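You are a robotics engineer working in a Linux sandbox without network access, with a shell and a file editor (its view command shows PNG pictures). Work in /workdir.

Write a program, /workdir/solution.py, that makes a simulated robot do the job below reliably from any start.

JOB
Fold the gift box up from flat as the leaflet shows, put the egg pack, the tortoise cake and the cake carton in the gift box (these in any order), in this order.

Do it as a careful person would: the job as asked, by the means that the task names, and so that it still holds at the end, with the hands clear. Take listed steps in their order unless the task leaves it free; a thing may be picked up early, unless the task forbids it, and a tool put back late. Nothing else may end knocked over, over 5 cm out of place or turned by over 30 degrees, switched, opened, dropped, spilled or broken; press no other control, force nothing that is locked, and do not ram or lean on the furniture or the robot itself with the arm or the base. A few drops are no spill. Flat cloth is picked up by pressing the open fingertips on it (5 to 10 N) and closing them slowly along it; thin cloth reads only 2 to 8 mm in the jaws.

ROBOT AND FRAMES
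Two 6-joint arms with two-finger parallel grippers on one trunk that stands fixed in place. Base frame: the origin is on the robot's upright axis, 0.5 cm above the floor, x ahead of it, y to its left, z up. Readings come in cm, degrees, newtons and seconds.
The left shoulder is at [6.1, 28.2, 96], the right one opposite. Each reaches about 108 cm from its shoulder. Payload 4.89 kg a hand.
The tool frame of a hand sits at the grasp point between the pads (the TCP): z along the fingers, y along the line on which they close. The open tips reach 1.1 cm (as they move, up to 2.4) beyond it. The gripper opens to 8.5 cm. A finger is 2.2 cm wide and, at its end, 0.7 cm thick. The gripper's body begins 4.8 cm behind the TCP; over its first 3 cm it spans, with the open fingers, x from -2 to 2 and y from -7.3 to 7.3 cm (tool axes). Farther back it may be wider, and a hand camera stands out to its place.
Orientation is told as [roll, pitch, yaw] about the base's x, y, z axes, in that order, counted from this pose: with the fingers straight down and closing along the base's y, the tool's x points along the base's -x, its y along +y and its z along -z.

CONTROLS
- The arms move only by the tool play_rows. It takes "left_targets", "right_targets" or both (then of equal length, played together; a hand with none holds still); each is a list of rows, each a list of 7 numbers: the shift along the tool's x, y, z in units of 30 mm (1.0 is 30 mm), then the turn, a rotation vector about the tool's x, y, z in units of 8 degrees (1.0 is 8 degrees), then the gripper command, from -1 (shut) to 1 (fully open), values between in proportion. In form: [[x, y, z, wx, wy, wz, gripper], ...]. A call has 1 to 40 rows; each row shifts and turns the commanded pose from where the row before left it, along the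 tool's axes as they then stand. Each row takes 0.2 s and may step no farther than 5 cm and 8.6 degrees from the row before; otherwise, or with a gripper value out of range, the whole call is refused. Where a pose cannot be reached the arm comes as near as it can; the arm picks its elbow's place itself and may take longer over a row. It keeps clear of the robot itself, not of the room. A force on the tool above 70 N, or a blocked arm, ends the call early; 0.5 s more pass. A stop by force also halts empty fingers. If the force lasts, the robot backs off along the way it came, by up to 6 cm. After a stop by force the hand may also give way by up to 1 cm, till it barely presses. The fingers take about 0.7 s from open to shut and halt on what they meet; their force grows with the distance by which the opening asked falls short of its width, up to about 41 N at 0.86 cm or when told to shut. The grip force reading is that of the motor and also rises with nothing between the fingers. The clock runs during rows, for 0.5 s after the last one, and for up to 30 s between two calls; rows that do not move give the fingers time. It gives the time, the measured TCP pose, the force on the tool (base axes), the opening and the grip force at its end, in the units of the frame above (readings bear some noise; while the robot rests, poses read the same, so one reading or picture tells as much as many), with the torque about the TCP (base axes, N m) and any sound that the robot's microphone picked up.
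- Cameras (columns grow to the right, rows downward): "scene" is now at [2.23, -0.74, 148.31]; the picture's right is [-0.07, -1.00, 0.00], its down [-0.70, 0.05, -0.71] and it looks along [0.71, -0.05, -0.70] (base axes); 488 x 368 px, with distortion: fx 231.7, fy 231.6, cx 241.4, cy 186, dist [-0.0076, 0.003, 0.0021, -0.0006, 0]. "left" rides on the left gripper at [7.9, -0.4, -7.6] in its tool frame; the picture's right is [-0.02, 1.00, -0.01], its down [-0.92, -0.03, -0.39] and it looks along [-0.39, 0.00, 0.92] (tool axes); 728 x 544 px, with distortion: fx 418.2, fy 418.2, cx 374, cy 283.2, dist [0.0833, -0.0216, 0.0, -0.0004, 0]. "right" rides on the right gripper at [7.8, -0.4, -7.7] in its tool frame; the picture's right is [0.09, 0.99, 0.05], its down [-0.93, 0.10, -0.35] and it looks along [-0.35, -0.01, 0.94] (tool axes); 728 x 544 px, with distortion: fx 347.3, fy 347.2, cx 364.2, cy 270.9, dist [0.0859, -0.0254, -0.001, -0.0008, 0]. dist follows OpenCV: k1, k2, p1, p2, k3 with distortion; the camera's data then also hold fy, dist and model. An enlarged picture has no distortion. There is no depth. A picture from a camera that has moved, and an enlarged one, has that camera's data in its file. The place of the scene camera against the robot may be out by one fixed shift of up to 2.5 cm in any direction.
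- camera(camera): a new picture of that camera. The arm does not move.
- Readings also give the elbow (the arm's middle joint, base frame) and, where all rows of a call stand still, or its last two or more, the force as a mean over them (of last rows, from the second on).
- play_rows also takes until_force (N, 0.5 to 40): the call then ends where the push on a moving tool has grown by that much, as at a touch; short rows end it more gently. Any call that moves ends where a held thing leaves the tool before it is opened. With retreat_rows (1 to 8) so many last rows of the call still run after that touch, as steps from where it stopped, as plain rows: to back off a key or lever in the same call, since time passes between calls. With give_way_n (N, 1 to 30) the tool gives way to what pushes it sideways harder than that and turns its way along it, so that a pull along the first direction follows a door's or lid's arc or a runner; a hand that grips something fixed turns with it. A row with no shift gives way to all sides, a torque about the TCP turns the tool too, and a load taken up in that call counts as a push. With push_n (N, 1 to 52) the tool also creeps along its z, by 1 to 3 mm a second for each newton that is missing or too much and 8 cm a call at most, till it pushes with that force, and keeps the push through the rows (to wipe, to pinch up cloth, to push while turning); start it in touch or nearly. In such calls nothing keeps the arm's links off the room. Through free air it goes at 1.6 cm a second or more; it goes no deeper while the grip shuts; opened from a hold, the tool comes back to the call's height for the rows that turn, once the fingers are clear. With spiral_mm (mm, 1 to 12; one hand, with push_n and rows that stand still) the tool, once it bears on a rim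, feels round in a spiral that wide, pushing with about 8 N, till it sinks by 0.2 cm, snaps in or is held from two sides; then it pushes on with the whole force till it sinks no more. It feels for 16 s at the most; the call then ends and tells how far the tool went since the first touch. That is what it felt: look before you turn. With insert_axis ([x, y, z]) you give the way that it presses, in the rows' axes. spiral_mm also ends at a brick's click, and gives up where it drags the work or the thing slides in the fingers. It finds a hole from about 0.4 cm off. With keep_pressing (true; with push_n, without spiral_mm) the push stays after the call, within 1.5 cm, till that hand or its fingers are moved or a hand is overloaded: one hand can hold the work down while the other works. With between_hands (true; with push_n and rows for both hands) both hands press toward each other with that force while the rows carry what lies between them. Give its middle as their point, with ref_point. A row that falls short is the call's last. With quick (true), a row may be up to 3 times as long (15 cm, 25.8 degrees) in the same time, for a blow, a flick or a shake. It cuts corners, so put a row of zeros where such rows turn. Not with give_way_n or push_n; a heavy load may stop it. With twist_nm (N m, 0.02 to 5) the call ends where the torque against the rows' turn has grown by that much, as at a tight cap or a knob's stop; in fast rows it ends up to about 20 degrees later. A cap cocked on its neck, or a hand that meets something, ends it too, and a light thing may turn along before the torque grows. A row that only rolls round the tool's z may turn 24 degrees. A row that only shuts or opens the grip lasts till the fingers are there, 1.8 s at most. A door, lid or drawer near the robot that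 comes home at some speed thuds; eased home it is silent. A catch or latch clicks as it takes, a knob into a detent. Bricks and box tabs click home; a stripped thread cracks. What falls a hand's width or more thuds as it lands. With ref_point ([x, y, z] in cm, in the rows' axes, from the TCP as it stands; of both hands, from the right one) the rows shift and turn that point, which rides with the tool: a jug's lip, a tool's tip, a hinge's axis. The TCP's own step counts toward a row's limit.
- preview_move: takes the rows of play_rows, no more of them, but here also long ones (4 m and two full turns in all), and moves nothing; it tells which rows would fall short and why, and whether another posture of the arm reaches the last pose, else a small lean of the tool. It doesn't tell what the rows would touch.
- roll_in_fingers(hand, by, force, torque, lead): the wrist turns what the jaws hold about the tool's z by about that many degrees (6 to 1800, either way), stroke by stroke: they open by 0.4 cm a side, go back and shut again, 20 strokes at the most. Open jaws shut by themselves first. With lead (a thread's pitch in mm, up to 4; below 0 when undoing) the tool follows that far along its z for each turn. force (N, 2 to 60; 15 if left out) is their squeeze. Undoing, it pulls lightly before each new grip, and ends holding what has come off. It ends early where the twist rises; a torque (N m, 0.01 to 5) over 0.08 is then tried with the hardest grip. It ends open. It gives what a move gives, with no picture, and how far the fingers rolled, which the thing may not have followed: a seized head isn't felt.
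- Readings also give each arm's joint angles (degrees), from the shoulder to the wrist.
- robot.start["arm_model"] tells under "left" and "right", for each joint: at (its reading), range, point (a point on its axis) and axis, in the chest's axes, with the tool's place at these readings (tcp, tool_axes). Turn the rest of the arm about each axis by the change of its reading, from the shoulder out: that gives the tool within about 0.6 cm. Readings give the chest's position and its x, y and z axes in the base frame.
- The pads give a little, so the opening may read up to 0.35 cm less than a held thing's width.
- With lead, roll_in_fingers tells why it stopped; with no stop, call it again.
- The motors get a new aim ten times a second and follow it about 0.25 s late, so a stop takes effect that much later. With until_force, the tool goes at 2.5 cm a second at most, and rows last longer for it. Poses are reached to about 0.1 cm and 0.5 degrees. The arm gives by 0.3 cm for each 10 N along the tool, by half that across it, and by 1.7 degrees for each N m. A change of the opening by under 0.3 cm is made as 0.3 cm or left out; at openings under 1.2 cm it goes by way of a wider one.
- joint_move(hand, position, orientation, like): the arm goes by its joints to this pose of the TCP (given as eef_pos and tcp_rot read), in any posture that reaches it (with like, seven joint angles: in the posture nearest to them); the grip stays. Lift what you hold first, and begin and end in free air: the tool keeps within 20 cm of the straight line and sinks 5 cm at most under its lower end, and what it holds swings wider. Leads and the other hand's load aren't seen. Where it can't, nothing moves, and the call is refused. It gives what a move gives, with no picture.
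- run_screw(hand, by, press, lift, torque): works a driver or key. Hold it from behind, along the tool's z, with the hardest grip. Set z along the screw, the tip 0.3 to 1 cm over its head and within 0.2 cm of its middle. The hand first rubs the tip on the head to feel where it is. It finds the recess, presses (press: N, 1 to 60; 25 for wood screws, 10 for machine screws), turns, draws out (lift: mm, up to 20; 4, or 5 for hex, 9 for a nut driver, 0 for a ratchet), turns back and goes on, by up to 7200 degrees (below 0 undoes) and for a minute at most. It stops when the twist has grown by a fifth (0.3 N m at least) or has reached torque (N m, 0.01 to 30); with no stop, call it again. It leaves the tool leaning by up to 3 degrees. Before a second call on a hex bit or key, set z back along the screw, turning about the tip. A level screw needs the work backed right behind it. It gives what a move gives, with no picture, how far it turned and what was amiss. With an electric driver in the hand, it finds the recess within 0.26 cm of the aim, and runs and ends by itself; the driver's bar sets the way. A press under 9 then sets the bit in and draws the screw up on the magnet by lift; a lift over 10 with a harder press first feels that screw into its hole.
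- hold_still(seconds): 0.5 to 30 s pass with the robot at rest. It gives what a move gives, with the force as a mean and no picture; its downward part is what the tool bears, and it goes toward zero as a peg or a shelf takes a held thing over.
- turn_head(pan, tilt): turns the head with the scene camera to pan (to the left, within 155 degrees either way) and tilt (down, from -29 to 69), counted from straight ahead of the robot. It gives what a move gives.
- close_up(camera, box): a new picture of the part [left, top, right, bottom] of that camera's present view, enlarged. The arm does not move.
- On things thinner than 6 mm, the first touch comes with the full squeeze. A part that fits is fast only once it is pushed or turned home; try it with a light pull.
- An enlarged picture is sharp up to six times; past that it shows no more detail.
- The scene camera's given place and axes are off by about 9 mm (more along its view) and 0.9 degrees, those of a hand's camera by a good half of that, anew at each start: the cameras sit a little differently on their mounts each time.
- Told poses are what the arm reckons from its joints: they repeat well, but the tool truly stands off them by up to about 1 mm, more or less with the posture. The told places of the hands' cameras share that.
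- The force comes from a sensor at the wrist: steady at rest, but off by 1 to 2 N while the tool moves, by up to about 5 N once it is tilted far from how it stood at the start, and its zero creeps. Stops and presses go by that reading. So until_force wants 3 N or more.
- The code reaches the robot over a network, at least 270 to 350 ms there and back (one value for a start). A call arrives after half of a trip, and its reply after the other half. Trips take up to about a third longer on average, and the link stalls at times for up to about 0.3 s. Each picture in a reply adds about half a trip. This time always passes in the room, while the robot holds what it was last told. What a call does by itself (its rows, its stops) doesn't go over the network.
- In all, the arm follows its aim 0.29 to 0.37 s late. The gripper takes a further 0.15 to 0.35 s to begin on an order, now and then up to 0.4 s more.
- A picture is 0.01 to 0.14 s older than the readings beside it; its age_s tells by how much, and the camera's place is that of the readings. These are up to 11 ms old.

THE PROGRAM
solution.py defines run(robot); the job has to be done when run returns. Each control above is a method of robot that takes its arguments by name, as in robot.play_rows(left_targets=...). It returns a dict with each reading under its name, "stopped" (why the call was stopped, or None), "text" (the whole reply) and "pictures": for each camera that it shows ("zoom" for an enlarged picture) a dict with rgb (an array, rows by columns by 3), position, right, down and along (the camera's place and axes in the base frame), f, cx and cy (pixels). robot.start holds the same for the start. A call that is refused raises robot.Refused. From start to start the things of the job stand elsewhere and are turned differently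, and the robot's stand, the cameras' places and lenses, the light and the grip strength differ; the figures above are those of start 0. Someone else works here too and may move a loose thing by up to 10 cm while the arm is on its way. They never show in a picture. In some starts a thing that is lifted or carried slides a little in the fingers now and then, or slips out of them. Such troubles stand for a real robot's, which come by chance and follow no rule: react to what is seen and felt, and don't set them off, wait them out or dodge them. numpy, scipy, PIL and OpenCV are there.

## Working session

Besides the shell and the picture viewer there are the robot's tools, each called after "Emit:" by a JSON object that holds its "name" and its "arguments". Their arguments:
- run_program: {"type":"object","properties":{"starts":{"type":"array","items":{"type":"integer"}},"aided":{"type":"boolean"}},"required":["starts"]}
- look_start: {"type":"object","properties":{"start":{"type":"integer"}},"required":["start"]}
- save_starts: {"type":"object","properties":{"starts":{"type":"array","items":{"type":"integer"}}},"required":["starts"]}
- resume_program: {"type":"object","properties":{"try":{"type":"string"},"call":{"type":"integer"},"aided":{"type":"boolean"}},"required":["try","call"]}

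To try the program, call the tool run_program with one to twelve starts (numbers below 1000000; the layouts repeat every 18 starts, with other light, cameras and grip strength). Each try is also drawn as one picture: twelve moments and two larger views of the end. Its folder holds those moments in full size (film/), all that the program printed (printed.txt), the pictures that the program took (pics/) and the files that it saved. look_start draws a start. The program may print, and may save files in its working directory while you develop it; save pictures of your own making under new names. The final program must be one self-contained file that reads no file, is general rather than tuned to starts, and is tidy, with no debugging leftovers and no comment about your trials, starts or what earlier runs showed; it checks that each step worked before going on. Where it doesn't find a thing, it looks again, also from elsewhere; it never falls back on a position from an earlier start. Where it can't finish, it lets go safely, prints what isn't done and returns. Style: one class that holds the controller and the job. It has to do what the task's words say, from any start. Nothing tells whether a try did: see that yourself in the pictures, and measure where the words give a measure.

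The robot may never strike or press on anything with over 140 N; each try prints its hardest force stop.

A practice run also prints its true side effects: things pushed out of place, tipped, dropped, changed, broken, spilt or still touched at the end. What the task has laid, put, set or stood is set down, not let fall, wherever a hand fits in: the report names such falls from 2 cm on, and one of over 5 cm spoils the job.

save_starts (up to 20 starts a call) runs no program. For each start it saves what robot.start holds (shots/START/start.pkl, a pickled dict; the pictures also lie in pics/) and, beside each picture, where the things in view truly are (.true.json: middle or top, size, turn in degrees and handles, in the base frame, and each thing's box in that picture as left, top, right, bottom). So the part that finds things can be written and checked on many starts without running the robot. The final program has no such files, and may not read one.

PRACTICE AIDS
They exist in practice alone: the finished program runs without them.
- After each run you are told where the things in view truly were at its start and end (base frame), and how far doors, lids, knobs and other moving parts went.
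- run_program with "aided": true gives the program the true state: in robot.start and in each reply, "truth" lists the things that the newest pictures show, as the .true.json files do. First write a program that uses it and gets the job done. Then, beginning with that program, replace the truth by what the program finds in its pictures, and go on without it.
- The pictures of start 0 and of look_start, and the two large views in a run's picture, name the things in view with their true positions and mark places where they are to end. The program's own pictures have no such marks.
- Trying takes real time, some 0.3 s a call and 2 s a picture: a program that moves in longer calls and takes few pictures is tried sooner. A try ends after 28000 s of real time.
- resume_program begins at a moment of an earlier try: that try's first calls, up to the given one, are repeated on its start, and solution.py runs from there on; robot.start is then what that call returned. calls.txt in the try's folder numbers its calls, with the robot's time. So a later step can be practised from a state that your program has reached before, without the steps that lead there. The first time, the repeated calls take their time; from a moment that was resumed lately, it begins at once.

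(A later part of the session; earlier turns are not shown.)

```bash
cd /workdir && sed -n 1,330p solution.py
```

```text
"""Folds the gift box up from its flat blank and packs the three sweets into it.

Lengths are in cm and angles in degrees. The box frame has its origin on the table under the
middle of the box, X to the right along its long walls, Y away from the robot and Z up.
"""
import re

import cv2
import numpy as np
from scipy.ndimage import gaussian_filter1d
from scipy.optimize import least_squares
from scipy.spatial.transform import Rotation

X, Y, Z = np.eye(3)
FINGERS_DOWN = np.diag([-1.0, 1.0, -1.0])
SIDE = {'left': -1, 'right': 1, 'front': -1, 'back': 1}
OTHER = {'left': 'right', 'right': 'left'}
HANDS = ('left', 'right')
WALLS = ('front', 'back')

CARD = 0.18        # thickness of the blank
WALL_Y = 6.36      # crease of a long wall
WALL = 5.17        # height of a long wall
EAR_X = 9.35       # crease of an ear
END_X = 9.59       # crease of an outer end wall
OUTER, RIDGE, INNER = 5.2, 0.46, 5.1   # the three strips of an end flap
FLAP = OUTER + RIDGE + INNER
RIDGE_X = END_X - RIDGE / 2
ROOM_X = 9.04      # inner face of a finished end wall
TRAY_FLOOR = 0.45

OPEN = 8.5             # widest opening of the jaws
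FINGER = 1.1           # half the width of a finger
FINGER_DEPTH = 1.25    # its thickness where it meets the side of a sweet
CLEAR = 12             # height at which the fingertips pass over everything
CARRY = 7.3            # height at which a sweet passes over the walls and the other sweets
ARM_SPAN = (17, 80.5)  # usable distance from shoulder to wrist
WRIST_TO_TIPS, WRIST_ASIDE, WRIST_LINK = 26.6, 13.3, 10.0

CREASE_SECONDS = 6                     # a fold that is held springs back less
FIRM, LIGHT = 33, 15                   # newtons with which the box is held down
ARM_GIVE = 0.05                        # how far the arm's aim sinks for each newton of a push
PLANAR = {'x': 3, 'y': 3, 'yaw': 8}    # leeway of a thing's pose in a fit

# Nominal width, the turn after which it looks the same, the least grip force, and how low the
# fingertips go to hover over the sweet, to take it and to leave it in the box.
SWEETS = {
    'cake carton': {'width': 5.0, 'symmetry': 360, 'force': 6, 'hover': 5.3, 'take': 1.7, 'leave': 1.35},
    'egg pack': {'width': 5.05, 'symmetry': 180, 'force': 6, 'hover': 7, 'take': 1.6, 'leave': 1.25},
    'tortoise cake': {'width': 5.2, 'symmetry': 1, 'force': 1.9, 'hover': 4, 'take': -0.15, 'leave': 0.35},
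}


def turn(axis, degrees):
    return Rotation.from_rotvec(axis * np.radians(degrees)).as_matrix()


def ray(first, second, degrees):
    """The direction that lies so many degrees from first toward second."""
    return first * np.cos(np.radians(degrees)) + second * np.sin(np.radians(degrees))


def at_height(point, height):
    return np.array([point[0], point[1], height])


def tool(yaw, lean=0.0, toward=X):
    """Tool axes in the box frame. At yaw 0 the fingers close along X and the camera is in front."""
    return turn(np.cross(Z, toward), lean) @ turn(Z, yaw + 90) @ FINGERS_DOWN


def overhang(opening):
    """How far the fingertips reach beyond the TCP."""
    return np.sqrt(5.715 ** 2 - (opening / 2 - 0.55) ** 2) - 3.28


def box_shape(pose, eye):
    """The panels of the box at the crease angles in pose, each by its face that is toward the eye."""
    def panel(origin, u, v, outline):
        normal = u[[1, 2, 0]] * v[[2, 0, 1]] - u[[2, 0, 1]] * v[[1, 2, 0]]
        face = origin + normal * np.sign((eye - origin) @ normal) * CARD / 2
        return face + np.array(outline) @ np.array([u, v])

    def strip(length, near, far):
        return [(-near, 0), (near, 0), (far, length), (-far, length)]

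    middle = Z * CARD / 2
    ear = [(0, 0.2), (5.5, 0.25), (5.95, 0.7), (5.95, 3.55), (3.5, 4.82), (0, 5.08)]
    parts = [panel(middle - Y * WALL_Y, X, Y, strip(2 * WALL_Y, END_X, END_X))]
    for wall in WALLS:
        out = Y * SIDE[wall]
        crease, up, inward = middle + out * WALL_Y, ray(out, Z, pose[wall]), ray(out, Z, pose[wall] + 90)
        parts.append(panel(crease, X, up, strip(WALL, EAR_X, EAR_X)))
        for end in HANDS:
            along = X * SIDE[end]
            parts.append(panel(crease + along * EAR_X, ray(along, inward, pose[end, wall]), up, ear))
    for end in HANDS:
        crease, angle = middle + X * SIDE[end] * END_X, 0
        for name, length, near, far in (('outer', OUTER, 6.47, 6.47), ('ridge', RIDGE, 6.1, 6.1),
                                        ('inner', INNER, 6.1, 5.85)):
            angle += pose[end, name]
            up = ray(X * SIDE[end], Z, angle)
            parts.append(panel(crease, Y, up, strip(length, near, far)))
            crease = crease + up * length
    return parts


def turned_body(x, profile):
    """Points on an upright body of revolution, given as (radius, height) pairs."""
    around = np.radians(np.arange(0, 360, 15))
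    return np.array([(x + r * np.cos(a), r * np.sin(a), z) for r, z in profile for a in around])


EGG = [(2.13 * np.cos(a), 3.0 + 2.5 * np.sin(a)) for a in np.radians(np.arange(-15, 90, 14))]
EGGS = [turned_body(-2.3, EGG), turned_body(2.3, EGG)]
CAKE = [turned_body(0, [(2.5, 0.3), (2.6, 0.9), (2.45, 1.6), (2.1, 2.2), (1.6, 2.55)])]
LID = np.array([(-3.5, 2.2, 3.7), (3.5, 2.2, 3.7), (-3.5, -2.2, 3.7), (3.5, -2.2, 3.7)])
LID_WORDS = {'BUTTER': (56, 139, 383, 200), 'CAKE': (411, 139, 644, 200),     # left, top, right, bottom in 0.1 mm
             'baked': (132, 295, 281, 335), 'today': (295, 295, 436, 346),
             '60': (464, 295, 521, 335), 'g': (536, 303, 568, 346)}

# The convex parts of each thing that the cameras look for.
SHAPES = {
    'gift box': box_shape,
    'cake carton': lambda pose, eye: [LID],
    'egg pack': lambda pose, eye: EGGS,
    'tortoise cake': lambda pose, eye: CAKE,
}


def draw(outlines, size):
    """A mask with the convex hull of each outline filled in."""
    mask = np.zeros(size, np.float32)
    for outline in outlines:
        corners = np.round(np.clip(outline, -4000, 4000) * 8).astype(np.int32)
        cv2.fillConvexPoly(mask, cv2.convexHull(corners), 1, shift=3)
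    return mask


def outline_directions(image, weak):
    """Edge strength and direction as a doubled-angle vector, saturating above a weak contrast."""
    image = np.atleast_3d(cv2.GaussianBlur(image, (0, 0), 0.8))
    gy, gx = np.gradient(image, axis=(0, 1))
    total = (gx * gx + gy * gy).sum(-1) + weak ** 2
    return np.dstack([(gx * gx - gy * gy).sum(-1) / total, (2 * gx * gy).sum(-1) / total])


def redness(log_rgb):
    return np.clip((log_rgb[..., 0] - log_rgb[..., 1] - 0.52) / 0.26, 0, 1)


def red_matcher(plan, seen):
    """A function that scores each place in a plan view for a red thing with the given outlines."""
    features = np.dstack([outline_directions(plan, 0.06), redness(plan)]) * seen[..., None]

    def scores(outlines, size):
        mask = draw(outlines, size)
        edges, ring = outline_directions(mask, 0.3), cv2.dilate(mask, np.ones((9, 9))) - mask
        template = [edges / np.linalg.norm(edges, axis=-1).sum(), mask / mask.sum() - 0.7 * ring / ring.sum()]
        return cv2.matchTemplate(features, np.dstack(template), cv2.TM_CCORR)
    return scores


def print_matcher(plan, seen):
    """The same for the words on the carton's lid, whose outline hardly shows against the tray."""
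    ink = np.minimum(cv2.morphologyEx(plan[..., 1], cv2.MORPH_BLACKHAT, np.ones((7, 7))), 0.6)
    ink = cv2.GaussianBlur(ink * seen, (0, 0), 0.7)
    words = np.zeros((440, 700), np.float32)
    for word, (left, top, right, bottom) in LID_WORDS.items():
        written = cv2.putText(np.zeros((120, 500), np.uint8), word, (10, 80), cv2.FONT_HERSHEY_SIMPLEX, 3, 255, 11)
        x, y, width, height = cv2.boundingRect(written)
        words[top:bottom, left:right] = cv2.resize(written[y:y + height, x:x + width], (right - left, bottom - top))
    words = cv2.GaussianBlur(words, (0, 0), 8)

    def scores(outlines, size):
        onto_lid = cv2.getAffineTransform(np.float32([(0, 0), (700, 0), (0, 440)]), np.float32(outlines[0][:3]))
        lid, template = draw(outlines, size), cv2.warpAffine(words, onto_lid, size)
        template -= lid * template.sum() / lid.sum()
        agreement, total, squares = (cv2.matchTemplate(image, weights, cv2.TM_CCORR) for image, weights in (
            (ink, template / np.linalg.norm(template)), (ink, lid), (ink * ink, lid)))
        return agreement / np.sqrt(squares - total ** 2 / lid.sum() + 0.5)
    return scores


def tell_apart(log_rgb, thing, ground):
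    """From -1 to 1, whether each pixel is more like those marked as ground or as the thing."""
    features = np.dstack([log_rgb, np.ones(thing.shape)])
    samples = [features[marked] / np.sqrt(marked.sum() + 1) for marked in (thing, ground)]
    weights = np.linalg.lstsq(np.vstack(samples), np.r_[samples[0][:, 3], -samples[1][:, 3]], rcond=None)[0]
    return np.clip(2 * features @ weights, -1, 1)


def place_of(pose):
    return np.array([pose['x'], pose['y'], pose['z']])


class GiftBoxJob:
    """The controller and the job. A step that cannot be done raises RuntimeError."""

    def __init__(self, robot):
        self.robot = robot
        self.reading = robot.start
        self.mounts = {(camera, i): 0.0 for camera in ('scene',) + HANDS for i in range(6)}
        self.box = {'x': 0.0, 'y': 0.0, 'z': 0.0, 'yaw': -90.0, 'scale': 1.0, 'front': 0.0, 'back': 0.0}
        self.box.update({(end, part): 0.0 for end in HANDS for part in WALLS + ('outer', 'ridge', 'inner')})
        self.sweets = {}
        self.aim = {hand: self.measured(hand) for hand in HANDS}
        self.opening = {hand: min(self.reading[hand + '_grip_width'], OPEN) for hand in HANDS}
        self.home = None
        self.pressing = None
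        self.carrying = None
        self.clicks = 0
        self.to_do = ['gift box'] + list(SWEETS)

    def run(self):
        try:
            self.find_blank()
            self.calibrate()
            self.fold_box()
            self.pack_sweets()
        except (RuntimeError, self.robot.Refused) as trouble:
            print(f'Stopped: {trouble}')
        self.let_go()
        for name in self.to_do:
            print('Not done:', 'folding the gift box' if name == 'gift box' else f'putting the {name} in the box')

    def let_go(self):
        """Puts back whatever is still held and takes both hands clear."""
        if self.carrying:
            self.put_back(*self.carrying)
        for hand in HANDS:
            self.rise(hand, 24)

    # ------------------------------------------------------------------ moving

    @property
    def frame(self):
        return turn(Z, self.box['yaw'])

    def to_base(self, point):
        return place_of(self.box) + self.frame @ point

    def to_box(self, point):
        return (point - place_of(self.box)) @ self.frame

    def measured(self, hand):
        turned = Rotation.from_euler('xyz', self.reading[hand + '_tcp_rot'], degrees=True)
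        return np.array(self.reading[hand + '_eef_pos'], float), turned.as_matrix() @ FINGERS_DOWN

    def waypoint(self, hand, pose=None):
        """The hand's aim, or another TCP pose, as (fingertips, axes, opening) in the box frame."""
        tcp, axes = pose or self.aim[hand]
        opening = self.opening[hand]
        return self.to_box(tcp + axes[:, 2] * overhang(opening)), self.frame.T @ axes, opening

    def fingertips(self, hand):
        return self.waypoint(hand, self.measured(hand))[0]

    def force(self, hand):
        return np.array(self.reading[hand + '_contact_force']) @ self.frame

    def listen(self, reply):
        self.clicks += str(reply.get('heard')).count('click')
        return reply

    def spare_reach(self, hand, poses, shift=0):
        """The reach that is left at the worst of the poses; below 0 where one is too far or too near."""
        base = np.add(self.reading['chest position'], [6, -42 * SIDE[hand], 0])
        spare = []
        for point, axes in poses:
            fingers = self.frame @ axes[:, 2]
            wrist = self.to_base(point + shift) - fingers * WRIST_TO_TIPS - base
            out = np.sqrt(max(wrist[:2] @ wrist[:2] - WRIST_ASIDE ** 2, 0))
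            bearing = np.arctan2(wrist[1], wrist[0]) - SIDE[hand] * np.arctan2(WRIST_ASIDE, out)
            link = np.array([-fingers[2], fingers @ ray(X, Y, np.degrees(bearing))])
            span = np.linalg.norm([out, wrist[2]] - WRIST_LINK * link / np.linalg.norm(link))
            spare += [ARM_SPAN[1] - span, span - ARM_SPAN[0]]
        return min(spare)

    def move(self, hand, *waypoints, step=4.5, restarts=3, **options):
        """Goes straight through (fingertips, axes, opening) waypoints. False if the hand was stopped.

        It goes on after a stop that only concerns the hand holding the box down, or card sliding out of the jaws.
        """
        rows, aims = [], []
        (tcp, axes), opening = self.aim[hand], self.opening[hand]
        for index, (point, box_axes, new_opening) in enumerate(waypoints):
            new_axes, new_opening = self.frame @ box_axes, np.clip(new_opening, 0, OPEN)
            shift = self.to_base(point) - new_axes[:, 2] * overhang(new_opening) - tcp
            spin = Rotation.from_matrix(axes.T @ new_axes).as_rotvec()
            count = int(max(np.linalg.norm(shift) / step, np.degrees(np.linalg.norm(spin)) / 8.4) * 0.999) + 1
            for opening in np.linspace(opening, new_opening, count + 1)[1:]:
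                rows.append([*shift @ axes / count / 3, *np.degrees(spin) / count / 8, 2 * opening / OPEN - 1])
                tcp, axes = tcp + shift / count, axes @ Rotation.from_rotvec(spin / count).as_matrix()
                aims.append(((tcp, axes), opening, index))
        for first in range(0, len(rows), 40):
            targets = np.array(rows[first:first + 40]).tolist()
            self.reading = self.listen(self.robot.play_rows(**{hand + '_targets': targets}, **options))
            stopped = self.reading['stopped'] or ''
            played = min([len(targets), *map(int, re.findall(r'in row (\d+)', stopped))])
            self.aim[hand], self.opening[hand], index = aims[first + played - 1]
            if stopped or 'out of reach' in self.reading['text']:
                self.aim[hand] = self.measured(hand)
            if stopped:
                holder = OTHER[hand] in (self.pressing or ()) and f'({OTHER[hand]} hand)' in stopped
                holder = holder and 'other arm' not in stopped
                if holder and restarts:
                    self.press(*self.pressing)
                harmless = holder or 'left the tool' in stopped and not self.carrying
                return harmless and restarts > 0 and self.move(
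                    hand, *waypoints[index:], step=step, restarts=restarts - 1, **options)
        return True

    def press(self, hand, newtons):
        """Presses straight down from a touch, and keeps on until the hand moves."""
        here = self.waypoint(hand)
        down = (-Z @ here[1]).tolist()
        self.move(hand, *[here] * 5, restarts=0, push_n=newtons, keep_pressing=True, insert_axis=down)
        tcp, axes = self.measured(hand)
        self.aim[hand], self.pressing = (tcp - Z * ARM_GIVE * self.force(hand)[2], axes), (hand, newtons)

    def travel(self, hand, point, axes, opening, height=CLEAR, leeway=1.0):
        """Goes up, over and down to within leeway of a place in free air."""
        if self.pressing and self.pressing[0] == hand:
            self.pressing = None
        here, old_axes, old_opening = self.waypoint(hand)
        top = max(here[2], point[2], height)
        goal = (point, axes, opening)
        path = [(at_height(here, top), old_axes, old_opening), (at_height(point, top), axes, opening), goal]
        for _ in range(3):
```

View /workdir/runs/049_start1801/film.png

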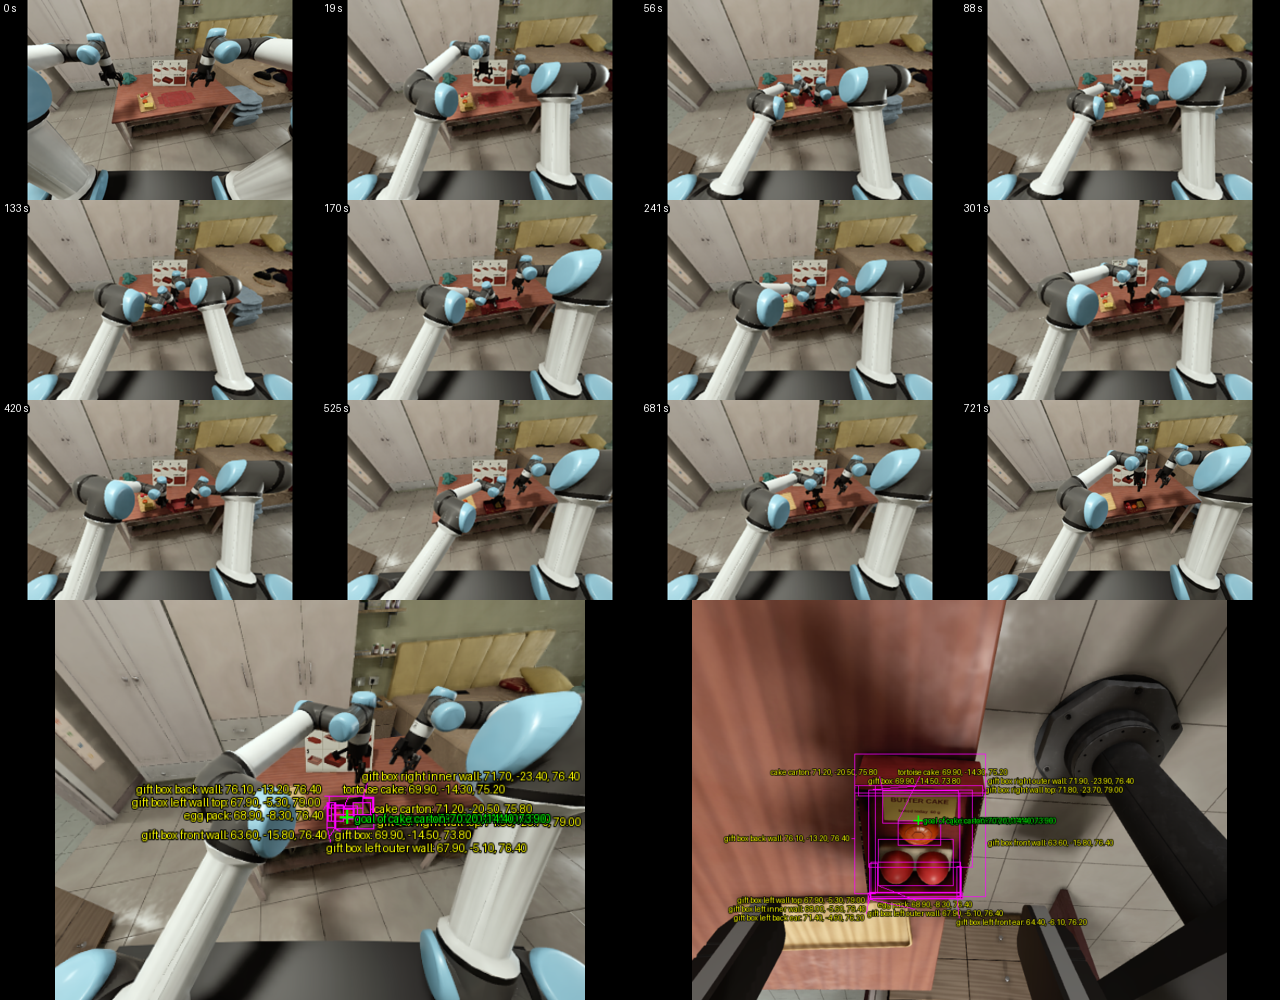

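```bash
cd /workdir && sed -n 330,700p solution.py
```

```text
        for _ in range(3):
            if not self.move(hand, *path):
                raise RuntimeError(f'the {hand} arm was held up: {self.reading["stopped"]}')
            reached, reached_axes, _ = self.waypoint(hand, self.measured(hand))
            if np.linalg.norm(reached - point) < 0.2 and abs(reached_axes - axes).max() < 0.02:
                return
            self.aim[hand], path = self.measured(hand), [goal]
        if np.linalg.norm(reached - point) > leeway:
            raise RuntimeError(f'the {hand} hand cannot reach its work')

    def rise(self, hand, height):
        point, axes, opening = self.waypoint(hand)
        self.move(hand, (at_height(point, max(height, point[2])), axes, opening), step=2.5)

    def touch(self, hand, point, newtons=4):
        """Goes slowly toward the point; True if the hand met something on the way."""
        _, axes, opening = self.waypoint(hand)
        return not self.move(hand, (point, axes, opening), step=0.3, until_force=newtons)

    def set_opening(self, hand, opening):
        point, axes, _ = self.waypoint(hand)
        self.move(hand, *[(point, axes, opening)] * 4)

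    def wait(self, seconds):
        self.reading = self.listen(self.robot.hold_still(seconds=seconds))

    # ------------------------------------------------------------------ seeing

    def picture(self, camera):
        shot = self.listen(self.robot.camera(camera=camera))['pictures'][camera]
        smooth = cv2.GaussianBlur(np.asarray(shot['rgb'], np.float32), (0, 0), 0.8)
        return dict(shot, camera=camera, colour=np.log(smooth + 8), position=np.array(shot['position']),
                    axes=np.array([shot['right'], shot['down'], shot['along']]))

    def project(self, view, points, mounts=None):
        """Pixels of base-frame points, allowing for how the camera sits on its mount."""
        error = [(mounts or self.mounts)[view['camera'], i] for i in range(6)]
        local = (points - view['position']) @ view['axes'].T - error[:3]
        local = local @ Rotation.from_rotvec(np.radians(error[3:])).as_matrix()
        depth = np.maximum(local[..., 2], 0.5)
        x, y = local[..., 0] / depth, local[..., 1] / depth
        k1, k2, p1, p2, k3 = view['dist'] if view.get('dist') is not None else [0] * 5
        r2 = np.minimum(x * x + y * y, 3)
        radial = 1 + r2 * (k1 + r2 * (k2 + r2 * k3)) + 2 * (p1 * y + p2 * x)
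        return np.stack([view['cx'] + view['f'] * (x * radial + p2 * r2),
                         view['cy'] + (view.get('fy') or view['f']) * (y * radial + p1 * r2)], -1)

    @staticmethod
    def sample(image, pixels):
        return cv2.remap(image, pixels.astype(np.float32), None, cv2.INTER_LINEAR, borderMode=cv2.BORDER_REPLICATE)

    @staticmethod
    def in_view(view, pixels, margin=0):
        size = np.array(view['colour'].shape[1::-1])
        return ((pixels > margin) & (pixels < size - 1 - margin)).all(-1)

    @staticmethod
    def parts(name, pose, eye):
        """The convex parts of a thing at a pose, in the base frame."""
        frame, place = turn(Z, pose['yaw']), place_of(pose)
        size = np.array([pose['scale'], pose['scale'], 1])
        return [part * size @ frame.T + place for part in SHAPES[name](pose, (eye - place) @ frame)]

    def silhouette(self, name, pose, view):
        outlines = [self.project(view, part) for part in self.parts(name, pose, view['position'])]
        return draw(outlines, view['colour'].shape[:2])

    def search(self, name, pose, view, span, rises=(0,), turns=range(-90, 90, 5), scales=(1,), avoid=()):
        """The pose within span of the given one at which the thing's plan best matches the picture."""
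        per_cm = {'gift box': 2, 'cake carton': 12}.get(name, 6)
        plans = {(yaw, scale): self.parts(name, {**pose, 'x': 0, 'y': 0, 'z': 0, 'yaw': yaw, 'scale': scale}, Z * 100)
                 for yaw in np.add(pose['yaw'], turns) for scale in scales}
        points = np.vstack([part for parts in plans.values() for part in parts])
        half = int(np.linalg.norm(points[:, :2], axis=1).max() * per_cm + 6)
        steps = np.arange(-span * per_cm - half, span * per_cm + half + 1) / per_cm
        grid = np.dstack(np.meshgrid(pose['x'] + steps, pose['y'] + steps))
        places = grid[half:-half, half:-half]
        barred = sum(np.linalg.norm(places - place[:2], axis=-1) < radius for place, radius in avoid)
        best, found = -np.inf, pose
        for z in np.add(pose['z'], rises):
            pixels = self.project(view, np.dstack([grid, np.full(grid.shape[:2], z + points[:, 2].mean())]))
            matcher = print_matcher if name == 'cake carton' else red_matcher
            match = matcher(self.sample(view['colour'], pixels), self.in_view(view, pixels))
            for (yaw, scale), parts in plans.items():
                scores = match([part[:, :2] * per_cm + half for part in parts], (2 * half + 1,) * 2) - 3 * barred
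                if scores.max() > best:
                    x, y = places.reshape(-1, 2)[scores.argmax()]
                    best, found = scores.max(), {**pose, 'x': x, 'y': y, 'z': z, 'yaw': yaw, 'scale': scale}
        return found, best

    def match_outline(self, name, pose, view, reach):
        """For points along the expected outline, the edges that the picture shows within reach of them."""
        parts = self.parts(name, pose, view['position'])
        pixels = self.project(view, np.vstack(parts))
        spots, first = [], 0
        for part in parts:
            corners = pixels[first:first + len(part)].astype(np.float32)
            hull = cv2.convexHull(corners, returnPoints=False).ravel() + first
            for a, b in zip(hull, np.roll(hull, -1)):
                count = min(int(np.linalg.norm(pixels[b] - pixels[a]) / 7 + 0.7), 100)
                spots += [(a, b, (i + 0.5) / count) for i in range(count)]
            first += len(part)
        a, b, share = np.reshape(spots or [(0, 1, 0.5)], (-1, 3)).T
        a, b, share = a.astype(int), b.astype(int), share[:, None]
        along = pixels[b] - pixels[a]
        points = pixels[a] + along * share
        along /= np.linalg.norm(along, axis=1, keepdims=True) + 1e-9
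        normals = along[:, ::-1] * [1, -1]
        wide = int(reach * view['f'] / np.linalg.norm(place_of(pose) - view['position'])) + 3
        offsets = np.arange(-wide, wide + 1)
        lines = points[:, None] + normals[:, None] * offsets[:, None]
        beside = points[:, None] + normals[:, None] * np.array([[2.5], [6], [10]])
        outer = (self.sample(self.silhouette(name, pose, view), beside).max(1) < 0.1) & self.in_view(view, points, 4)
        colours = np.mean([self.sample(view['colour'], lines + along[:, None] * i) for i in (-2, 0, 2)], 0)
        thing, ground = np.outer(outer, offsets < -wide / 3), np.outer(outer, offsets > wide / 3)
        inside = np.clip((colours[..., 0] - colours[..., 1] - 0.35) / 0.6, 0, 1 if name in SWEETS else 1.5)
        if name in SWEETS and inside[thing].sum() - inside[ground].sum() < 0.45 * thing.sum():
            inside = tell_apart(colours, thing, ground) / 2
        drop = -gaussian_filter1d(inside, 1.2, axis=1, order=1, mode='nearest')
        peak = (drop * np.exp(-0.5 * (offsets / wide) ** 2))[:, 1:-1].argmax(1) + 1
        before, top, after = (drop[np.arange(len(drop)), peak + i] for i in (-1, 0, 1))
        shift = offsets[peak] + np.clip((after - before) / np.maximum(4 * top - 2 * before - 2 * after, 1e-6), -1, 1)
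        seen = outer & (top > 0.05)
        return {'a': a[seen], 'b': b[seen], 'share': share[seen], 'normals': normals[seen],
                'edges': (points + normals * shift[:, None])[seen], 'expected': outer.sum()}

    def fit(self, name, pose, views, free, reaches):
        """Fits the outline of a thing to the pictures. free maps what may change to its leeway.

        Gives the pose, which includes the camera mounts, and the share of the outline that the
        worst of the pictures bears out.
        """
        start = {**pose, **self.mounts}
        change = np.zeros(len(free))

        def changed(by):
            return {**start, **{key: start[key] + leeway * step for (key, leeway), step in zip(free.items(), by)}}

        def misses(by):
            state, result = changed(by), []
            for view, match in zip(views, matches):
                corners = np.vstack(self.parts(name, state, view['position']))
                points = corners[match['a']] * (1 - match['share']) + corners[match['b']] * match['share']
                result.append(((self.project(view, points, state) - match['edges']) * match['normals']).sum(1))
            return result

        for reach in reaches:
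            known, self.mounts = self.mounts, changed(change)
            matches = [self.match_outline(name, changed(change), view, reach) for view in views]
            self.mounts = known
            for _ in range(2):
                weights = 0.4 / np.hypot(1, np.concatenate(misses(change)) / (0.5 + 3 * reach))
                change = least_squares(lambda by: np.r_[np.concatenate(misses(by)) * weights, by],
                                       change, method='lm', xtol=1e-3, ftol=1e-3).x
        support = [(abs(miss) < 2).sum() / max(match['expected'], 12) for miss, match in zip(misses(change), matches)]
        return changed(change), min(support)

    # ------------------------------------------------------------------ finding the box

    def find_blank(self):
        """Finds the blank and, roughly, the table's height with the head camera."""
        for head in (None, (0, 50), (-30, 50), (30, 50), (0, 30)):
            if head:
                self.robot.turn_head(pan=head[0], tilt=head[1])
            view = self.picture('scene')
            ahead = {**self.box, 'x': 65, 'y': 0, 'z': 0, 'yaw': -90}
            guess, score = self.search('gift box', ahead, view, 55, rises=range(62, 90, 4))
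            pose, support = self.fit('gift box', guess, [view], {**PLANAR, 'z': 5}, (2, 1, 0.5))
            if score > 0.8 and support > 0.55:
                self.box = pose
                return
        raise RuntimeError('the flat gift box was not found')

    def calibrate(self):
        """Feels the table's height, then fits the blank and both hand cameras' mounts to six views."""
        first, second = self.hands_by_distance()
        for _ in range(4):
            views = {}
            for hand in (first, second):
                self.go_to_see(hand, np.array([SIDE[hand] * 11, -2, 27]), tool(0))
            for hand in (second, first):
                views[hand] = self.picture(hand)
            guess, _ = self.search('gift box', self.box, views[first], 18, rises=range(-4, 5, 2))
            pose, support = self.fit('gift box', guess, [views[first]], {**PLANAR, 'z': 4}, (1.5, 0.7, 0.3))
            if support < 0.3:
                self.find_blank()
                continue
            self.box = pose
            spot = X * SIDE[first] * 7
            self.travel(first, spot + Z * 3, tool(0), 0)
            if not self.touch(first, spot - Z * 3):
                continue
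            self.box['z'] += self.fingertips(first)[2] - CARD
            for hand in (first, second):
                for place, axes in ((np.array([SIDE[hand] * 14, -4, 14]), tool(0)), self.lookout(hand)):
                    self.go_to_see(hand, place, axes)
                    views[hand, place[2]] = self.picture(hand)
            free = {**PLANAR, **{(hand, i): 0.7 for hand in HANDS for i in range(6)}}
            pose, support = self.fit('gift box', self.box, list(views.values()), free, (2, 1, 0.4, 0.25))
            if support > 0.6:
                self.box, self.home, self.mounts = pose, place_of(pose), {key: pose[key] for key in self.mounts}
                return
        raise RuntimeError('the flat gift box could not be measured')

    def hands_by_distance(self):
        """Both hands, the one on whose side the box lies first."""
        return sorted(HANDS, key=lambda hand: SIDE[hand] * self.box['y'])

    def lookout(self, hand):
        """The pose from which a hand watches its end of the box."""
        out = X * SIDE[hand]
        if 'gift box' in self.to_do:
            return out * 12 + Z * 17, tool(90 * SIDE[hand])
        return out * 19 + Z * 17, tool(90 * SIDE[hand], 18, out)

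    def go_to_see(self, hand, place, axes):
        """Takes the open hand to a viewpoint, or as near to it as the arm reaches."""
        homeward = self.to_box(np.add(self.reading['chest position'], -Y * SIDE[hand] * 42)) * [1, 1, 0]
        places = [place + homeward * share for share in np.arange(0, 0.2, 0.01)]
        self.travel(hand, next((p for p in places if self.spare_reach(hand, [(p, axes)]) > 0), place),
                    axes, OPEN, leeway=10)

    def read_creases(self, view, choices):
        """Takes the first choice of crease angles with which the box covers the card in the picture best."""
        masks = np.array([self.silhouette('gift box', {**self.box, **angles}, view) > 0 for angles in choices])
        anywhere = masks.any(0).astype(np.uint8)
        table = cv2.dilate(anywhere, np.ones((90, 90))) > cv2.dilate(anywhere, np.ones((15, 15)))
        card = tell_apart(view['colour'], masks.all(0) & (redness(view['colour']) > 0.5), table)
        cover = np.array([card[mask].sum() for mask in masks])
        self.box.update(choices[np.argmax(cover > cover.max() - 40)])

    def look_at_box(self, hand, *creases, visible=1.0):
        """Updates the box's place and creases from the hand's camera. Gives how far the box has moved.

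        visible is the share of the box's outline that the other hand leaves in view.
        """
        ends = {x: self.to_base(X * x) for x in (-END_X, END_X)}
        contents = {name: self.foot(name) for name in self.packed}
        for attempt in range(6):
            place, axes = self.lookout(hand)
            self.go_to_see(hand, place + Z * 5 * (attempt // 2), axes)
            view = self.picture(hand)
            for choices in creases:
                self.read_creases(view, choices)
            angles = {key: 6 for key in (*WALLS, (hand, 'outer'), (hand, 'inner'))
                      if self.box[key] not in (0, 90) and 'gift box' in self.to_do}
            pose, support = self.fit('gift box', self.box, [view], {**PLANAR, **angles}, (1.2, 0.5, 0.25))
            if support < 0.6 * visible:
                guess, _ = self.search('gift box', self.box, view, 14, turns=range(-40, 41, 4))
                afresh = self.fit('gift box', guess, [view], {**PLANAR, **angles}, (3, 2, 1, 0.5, 0.25))
                pose, support = max((pose, support), afresh, key=lambda result: result[1])
            if support > 0.45 * visible:
                settled = np.linalg.norm(place_of(pose) - place_of(self.box)) < 2
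                self.box = pose
                if settled:
                    for name, foot in contents.items():
                        self.expect(name, foot)
                    return max(np.linalg.norm(self.to_base(X * x) - before) for x, before in ends.items())
        raise RuntimeError('the gift box is not where or as it should be')

    # ------------------------------------------------------------------ folding

    def fold_box(self):
        """Follows the leaflet: long walls, ears, outer end walls, inner end walls."""
        near, far = self.hands_by_distance()
        for wall in sorted(WALLS, key=lambda wall: -min(self.spare_reach(near, self.wall_poses(near, wall)), 0)):
            self.bring_within_reach({near: self.wall_poses(near, wall)})
            self.fold_wall(near, wall)
        self.bring_within_reach({hand: self.end_poses(hand) for hand in HANDS})
        for hand in (near, far):
            self.fold_ears(hand)
        for hand in (far, near):
            self.raise_end(hand)
        for hand in (near, far):
            self.lock_end(hand)
        self.box.update(front=90, back=90)
        self.to_do.remove('gift box')

    def pin(self, hand, newtons, spot=None, lean=22):
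        """Holds the floor down with shut fingers that lean away from the other hand."""
        out = X * SIDE[hand]
        axes = tool(90 * SIDE[hand], lean, out)
        if spot is None:
            spot = out * (3.8 if self.box[hand, 'ridge'] else 4.5)
        if f'{hand}_still pressing with' in self.reading and np.linalg.norm(self.fingertips(hand) - spot) < 1.2:
            if self.pressing != (hand, newtons):
                self.press(hand, newtons)
            return
        self.go_to_see(OTHER[hand], *self.lookout(OTHER[hand]))
        for _ in range(4):
            self.travel(hand, spot + Z * 7, axes, 0)
            on_floor = (self.move(hand, (spot + Z * 1.2, axes, 0), until_force=8)
                        and self.touch(hand, spot - Z * 0.5) and self.fingertips(hand)[2] < 1.2)
            if on_floor:
                self.press(hand, newtons)
            if self.look_at_box(OTHER[hand]) < 1.2 and on_floor:
                return
        raise RuntimeError('the gift box could not be held down')

    @staticmethod
    def wall_poses(hand, wall):
        """The poses that are hardest to reach in folding a long wall."""
        out, aside = Y * SIDE[wall], X * SIDE[hand] * 3.5
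        return [(out * 13.3 - aside, tool(0)), (out * 12.3 - aside, tool(0, 20, out)),
                (out * 13.3 + aside, tool(0, 10, out))]

    @staticmethod
    def end_poses(hand):
        """The poses that are hardest to reach in folding an end."""
        out = X * SIDE[hand]
        at_ears = [(out * x + Y * y, tool(0)) for x, y in ((12, 10), (12, -10), (6, 3.5), (6, -3.5))]
        return at_ears + [(out * 22, tool(90 * SIDE[hand], 20, out))]

    def bring_within_reach(self, work):
        """Slides the blank to the front or back, into the room that a raised wall has freed, if the work needs it."""
        def spare(way):
            return min(self.spare_reach(hand, poses, Y * way) for hand, poses in work.items())

        if spare(0) > 0 or max(self.box[wall] for wall in WALLS) < 60:
            return
        hand, away = self.hands_by_distance()[0], -self.to_box(self.home)[1]
        front, back = (13.5 if self.box[wall] > 60 else 3 for wall in WALLS)
        way = max(sorted(np.linspace(-front, back, 55) - away, key=abs), key=lambda way: min(spare(way), 1))
        while away + way < -7 and way < -1:  # feel whether the table goes on that far
            front_edge = Y * (way - WALL_Y + 1.5)
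            self.travel(hand, front_edge + Z * 0.7 + X * SIDE[hand] * (0 if way < -5 else 24), tool(0), 0)
            if self.touch(hand, self.waypoint(hand)[0] - Z * 1.4):
                break
            way += 2
        self.slide_box(Y * way)

    def slide_box(self, shift):
        """Draws the box over the table by a raised long wall."""
        goal, (hand, other) = self.to_base(shift), self.hands_by_distance()
        axes = tool(90 * SIDE[hand])
        grip = max((Y * SIDE[wall] * WALL_Y + Z for wall in WALLS if self.box[wall] > 60),
                   key=lambda point: self.spare_reach(hand, [(point, axes), (point + shift, axes)]))
        for _ in range(3):
            way = self.to_box(goal)
            if np.linalg.norm(way) < 1:
                return
            place, watching = self.lookout(other)
            self.go_to_see(other, place + way + X * SIDE[other] * 4, watching)
            self.travel(hand, grip + Z * 5.5, axes, 4)
            if self.move(hand, (grip, axes, 4), until_force=6):
                self.set_opening(hand, 0)
                self.move(hand, (grip + way, axes, 0), step=1)
                self.set_opening(hand, 3)
                self.box.update(zip('xy', self.to_base(self.fingertips(hand) - grip)))
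            self.look_at_box(hand)

    @staticmethod
    def side_at(point, axes, out):
        """The waypoint that has the inward narrow side of the shut fingertips at the point."""
        return point + axes[:, 0] * np.sign(axes[:, 0] @ out) * FINGER, axes, 0

    def lift_edge(self, hand, crease, length, out, yaw):
        """Presses shut fingers against the edge of a flat panel and takes it up by friction.

        Gives the force that the panel then puts on them.
        """
        axes, start = tool(yaw), crease + out * (length + FINGER + 0.5)
        self.travel(hand, start + Z * 0.5, axes, 0)
        unloaded = self.force(hand)
        if not self.touch(hand, start - Z * 0.6):
            raise RuntimeError('there is no table beside the gift box')
        point = self.waypoint(hand)[0] - Z * 0.03 - out * 0.35
        for _ in range(12):
            point = point - out * 0.15
            self.move(hand, (point, axes, 0))
            if (self.force(hand) - unloaded) @ out > 7:
```

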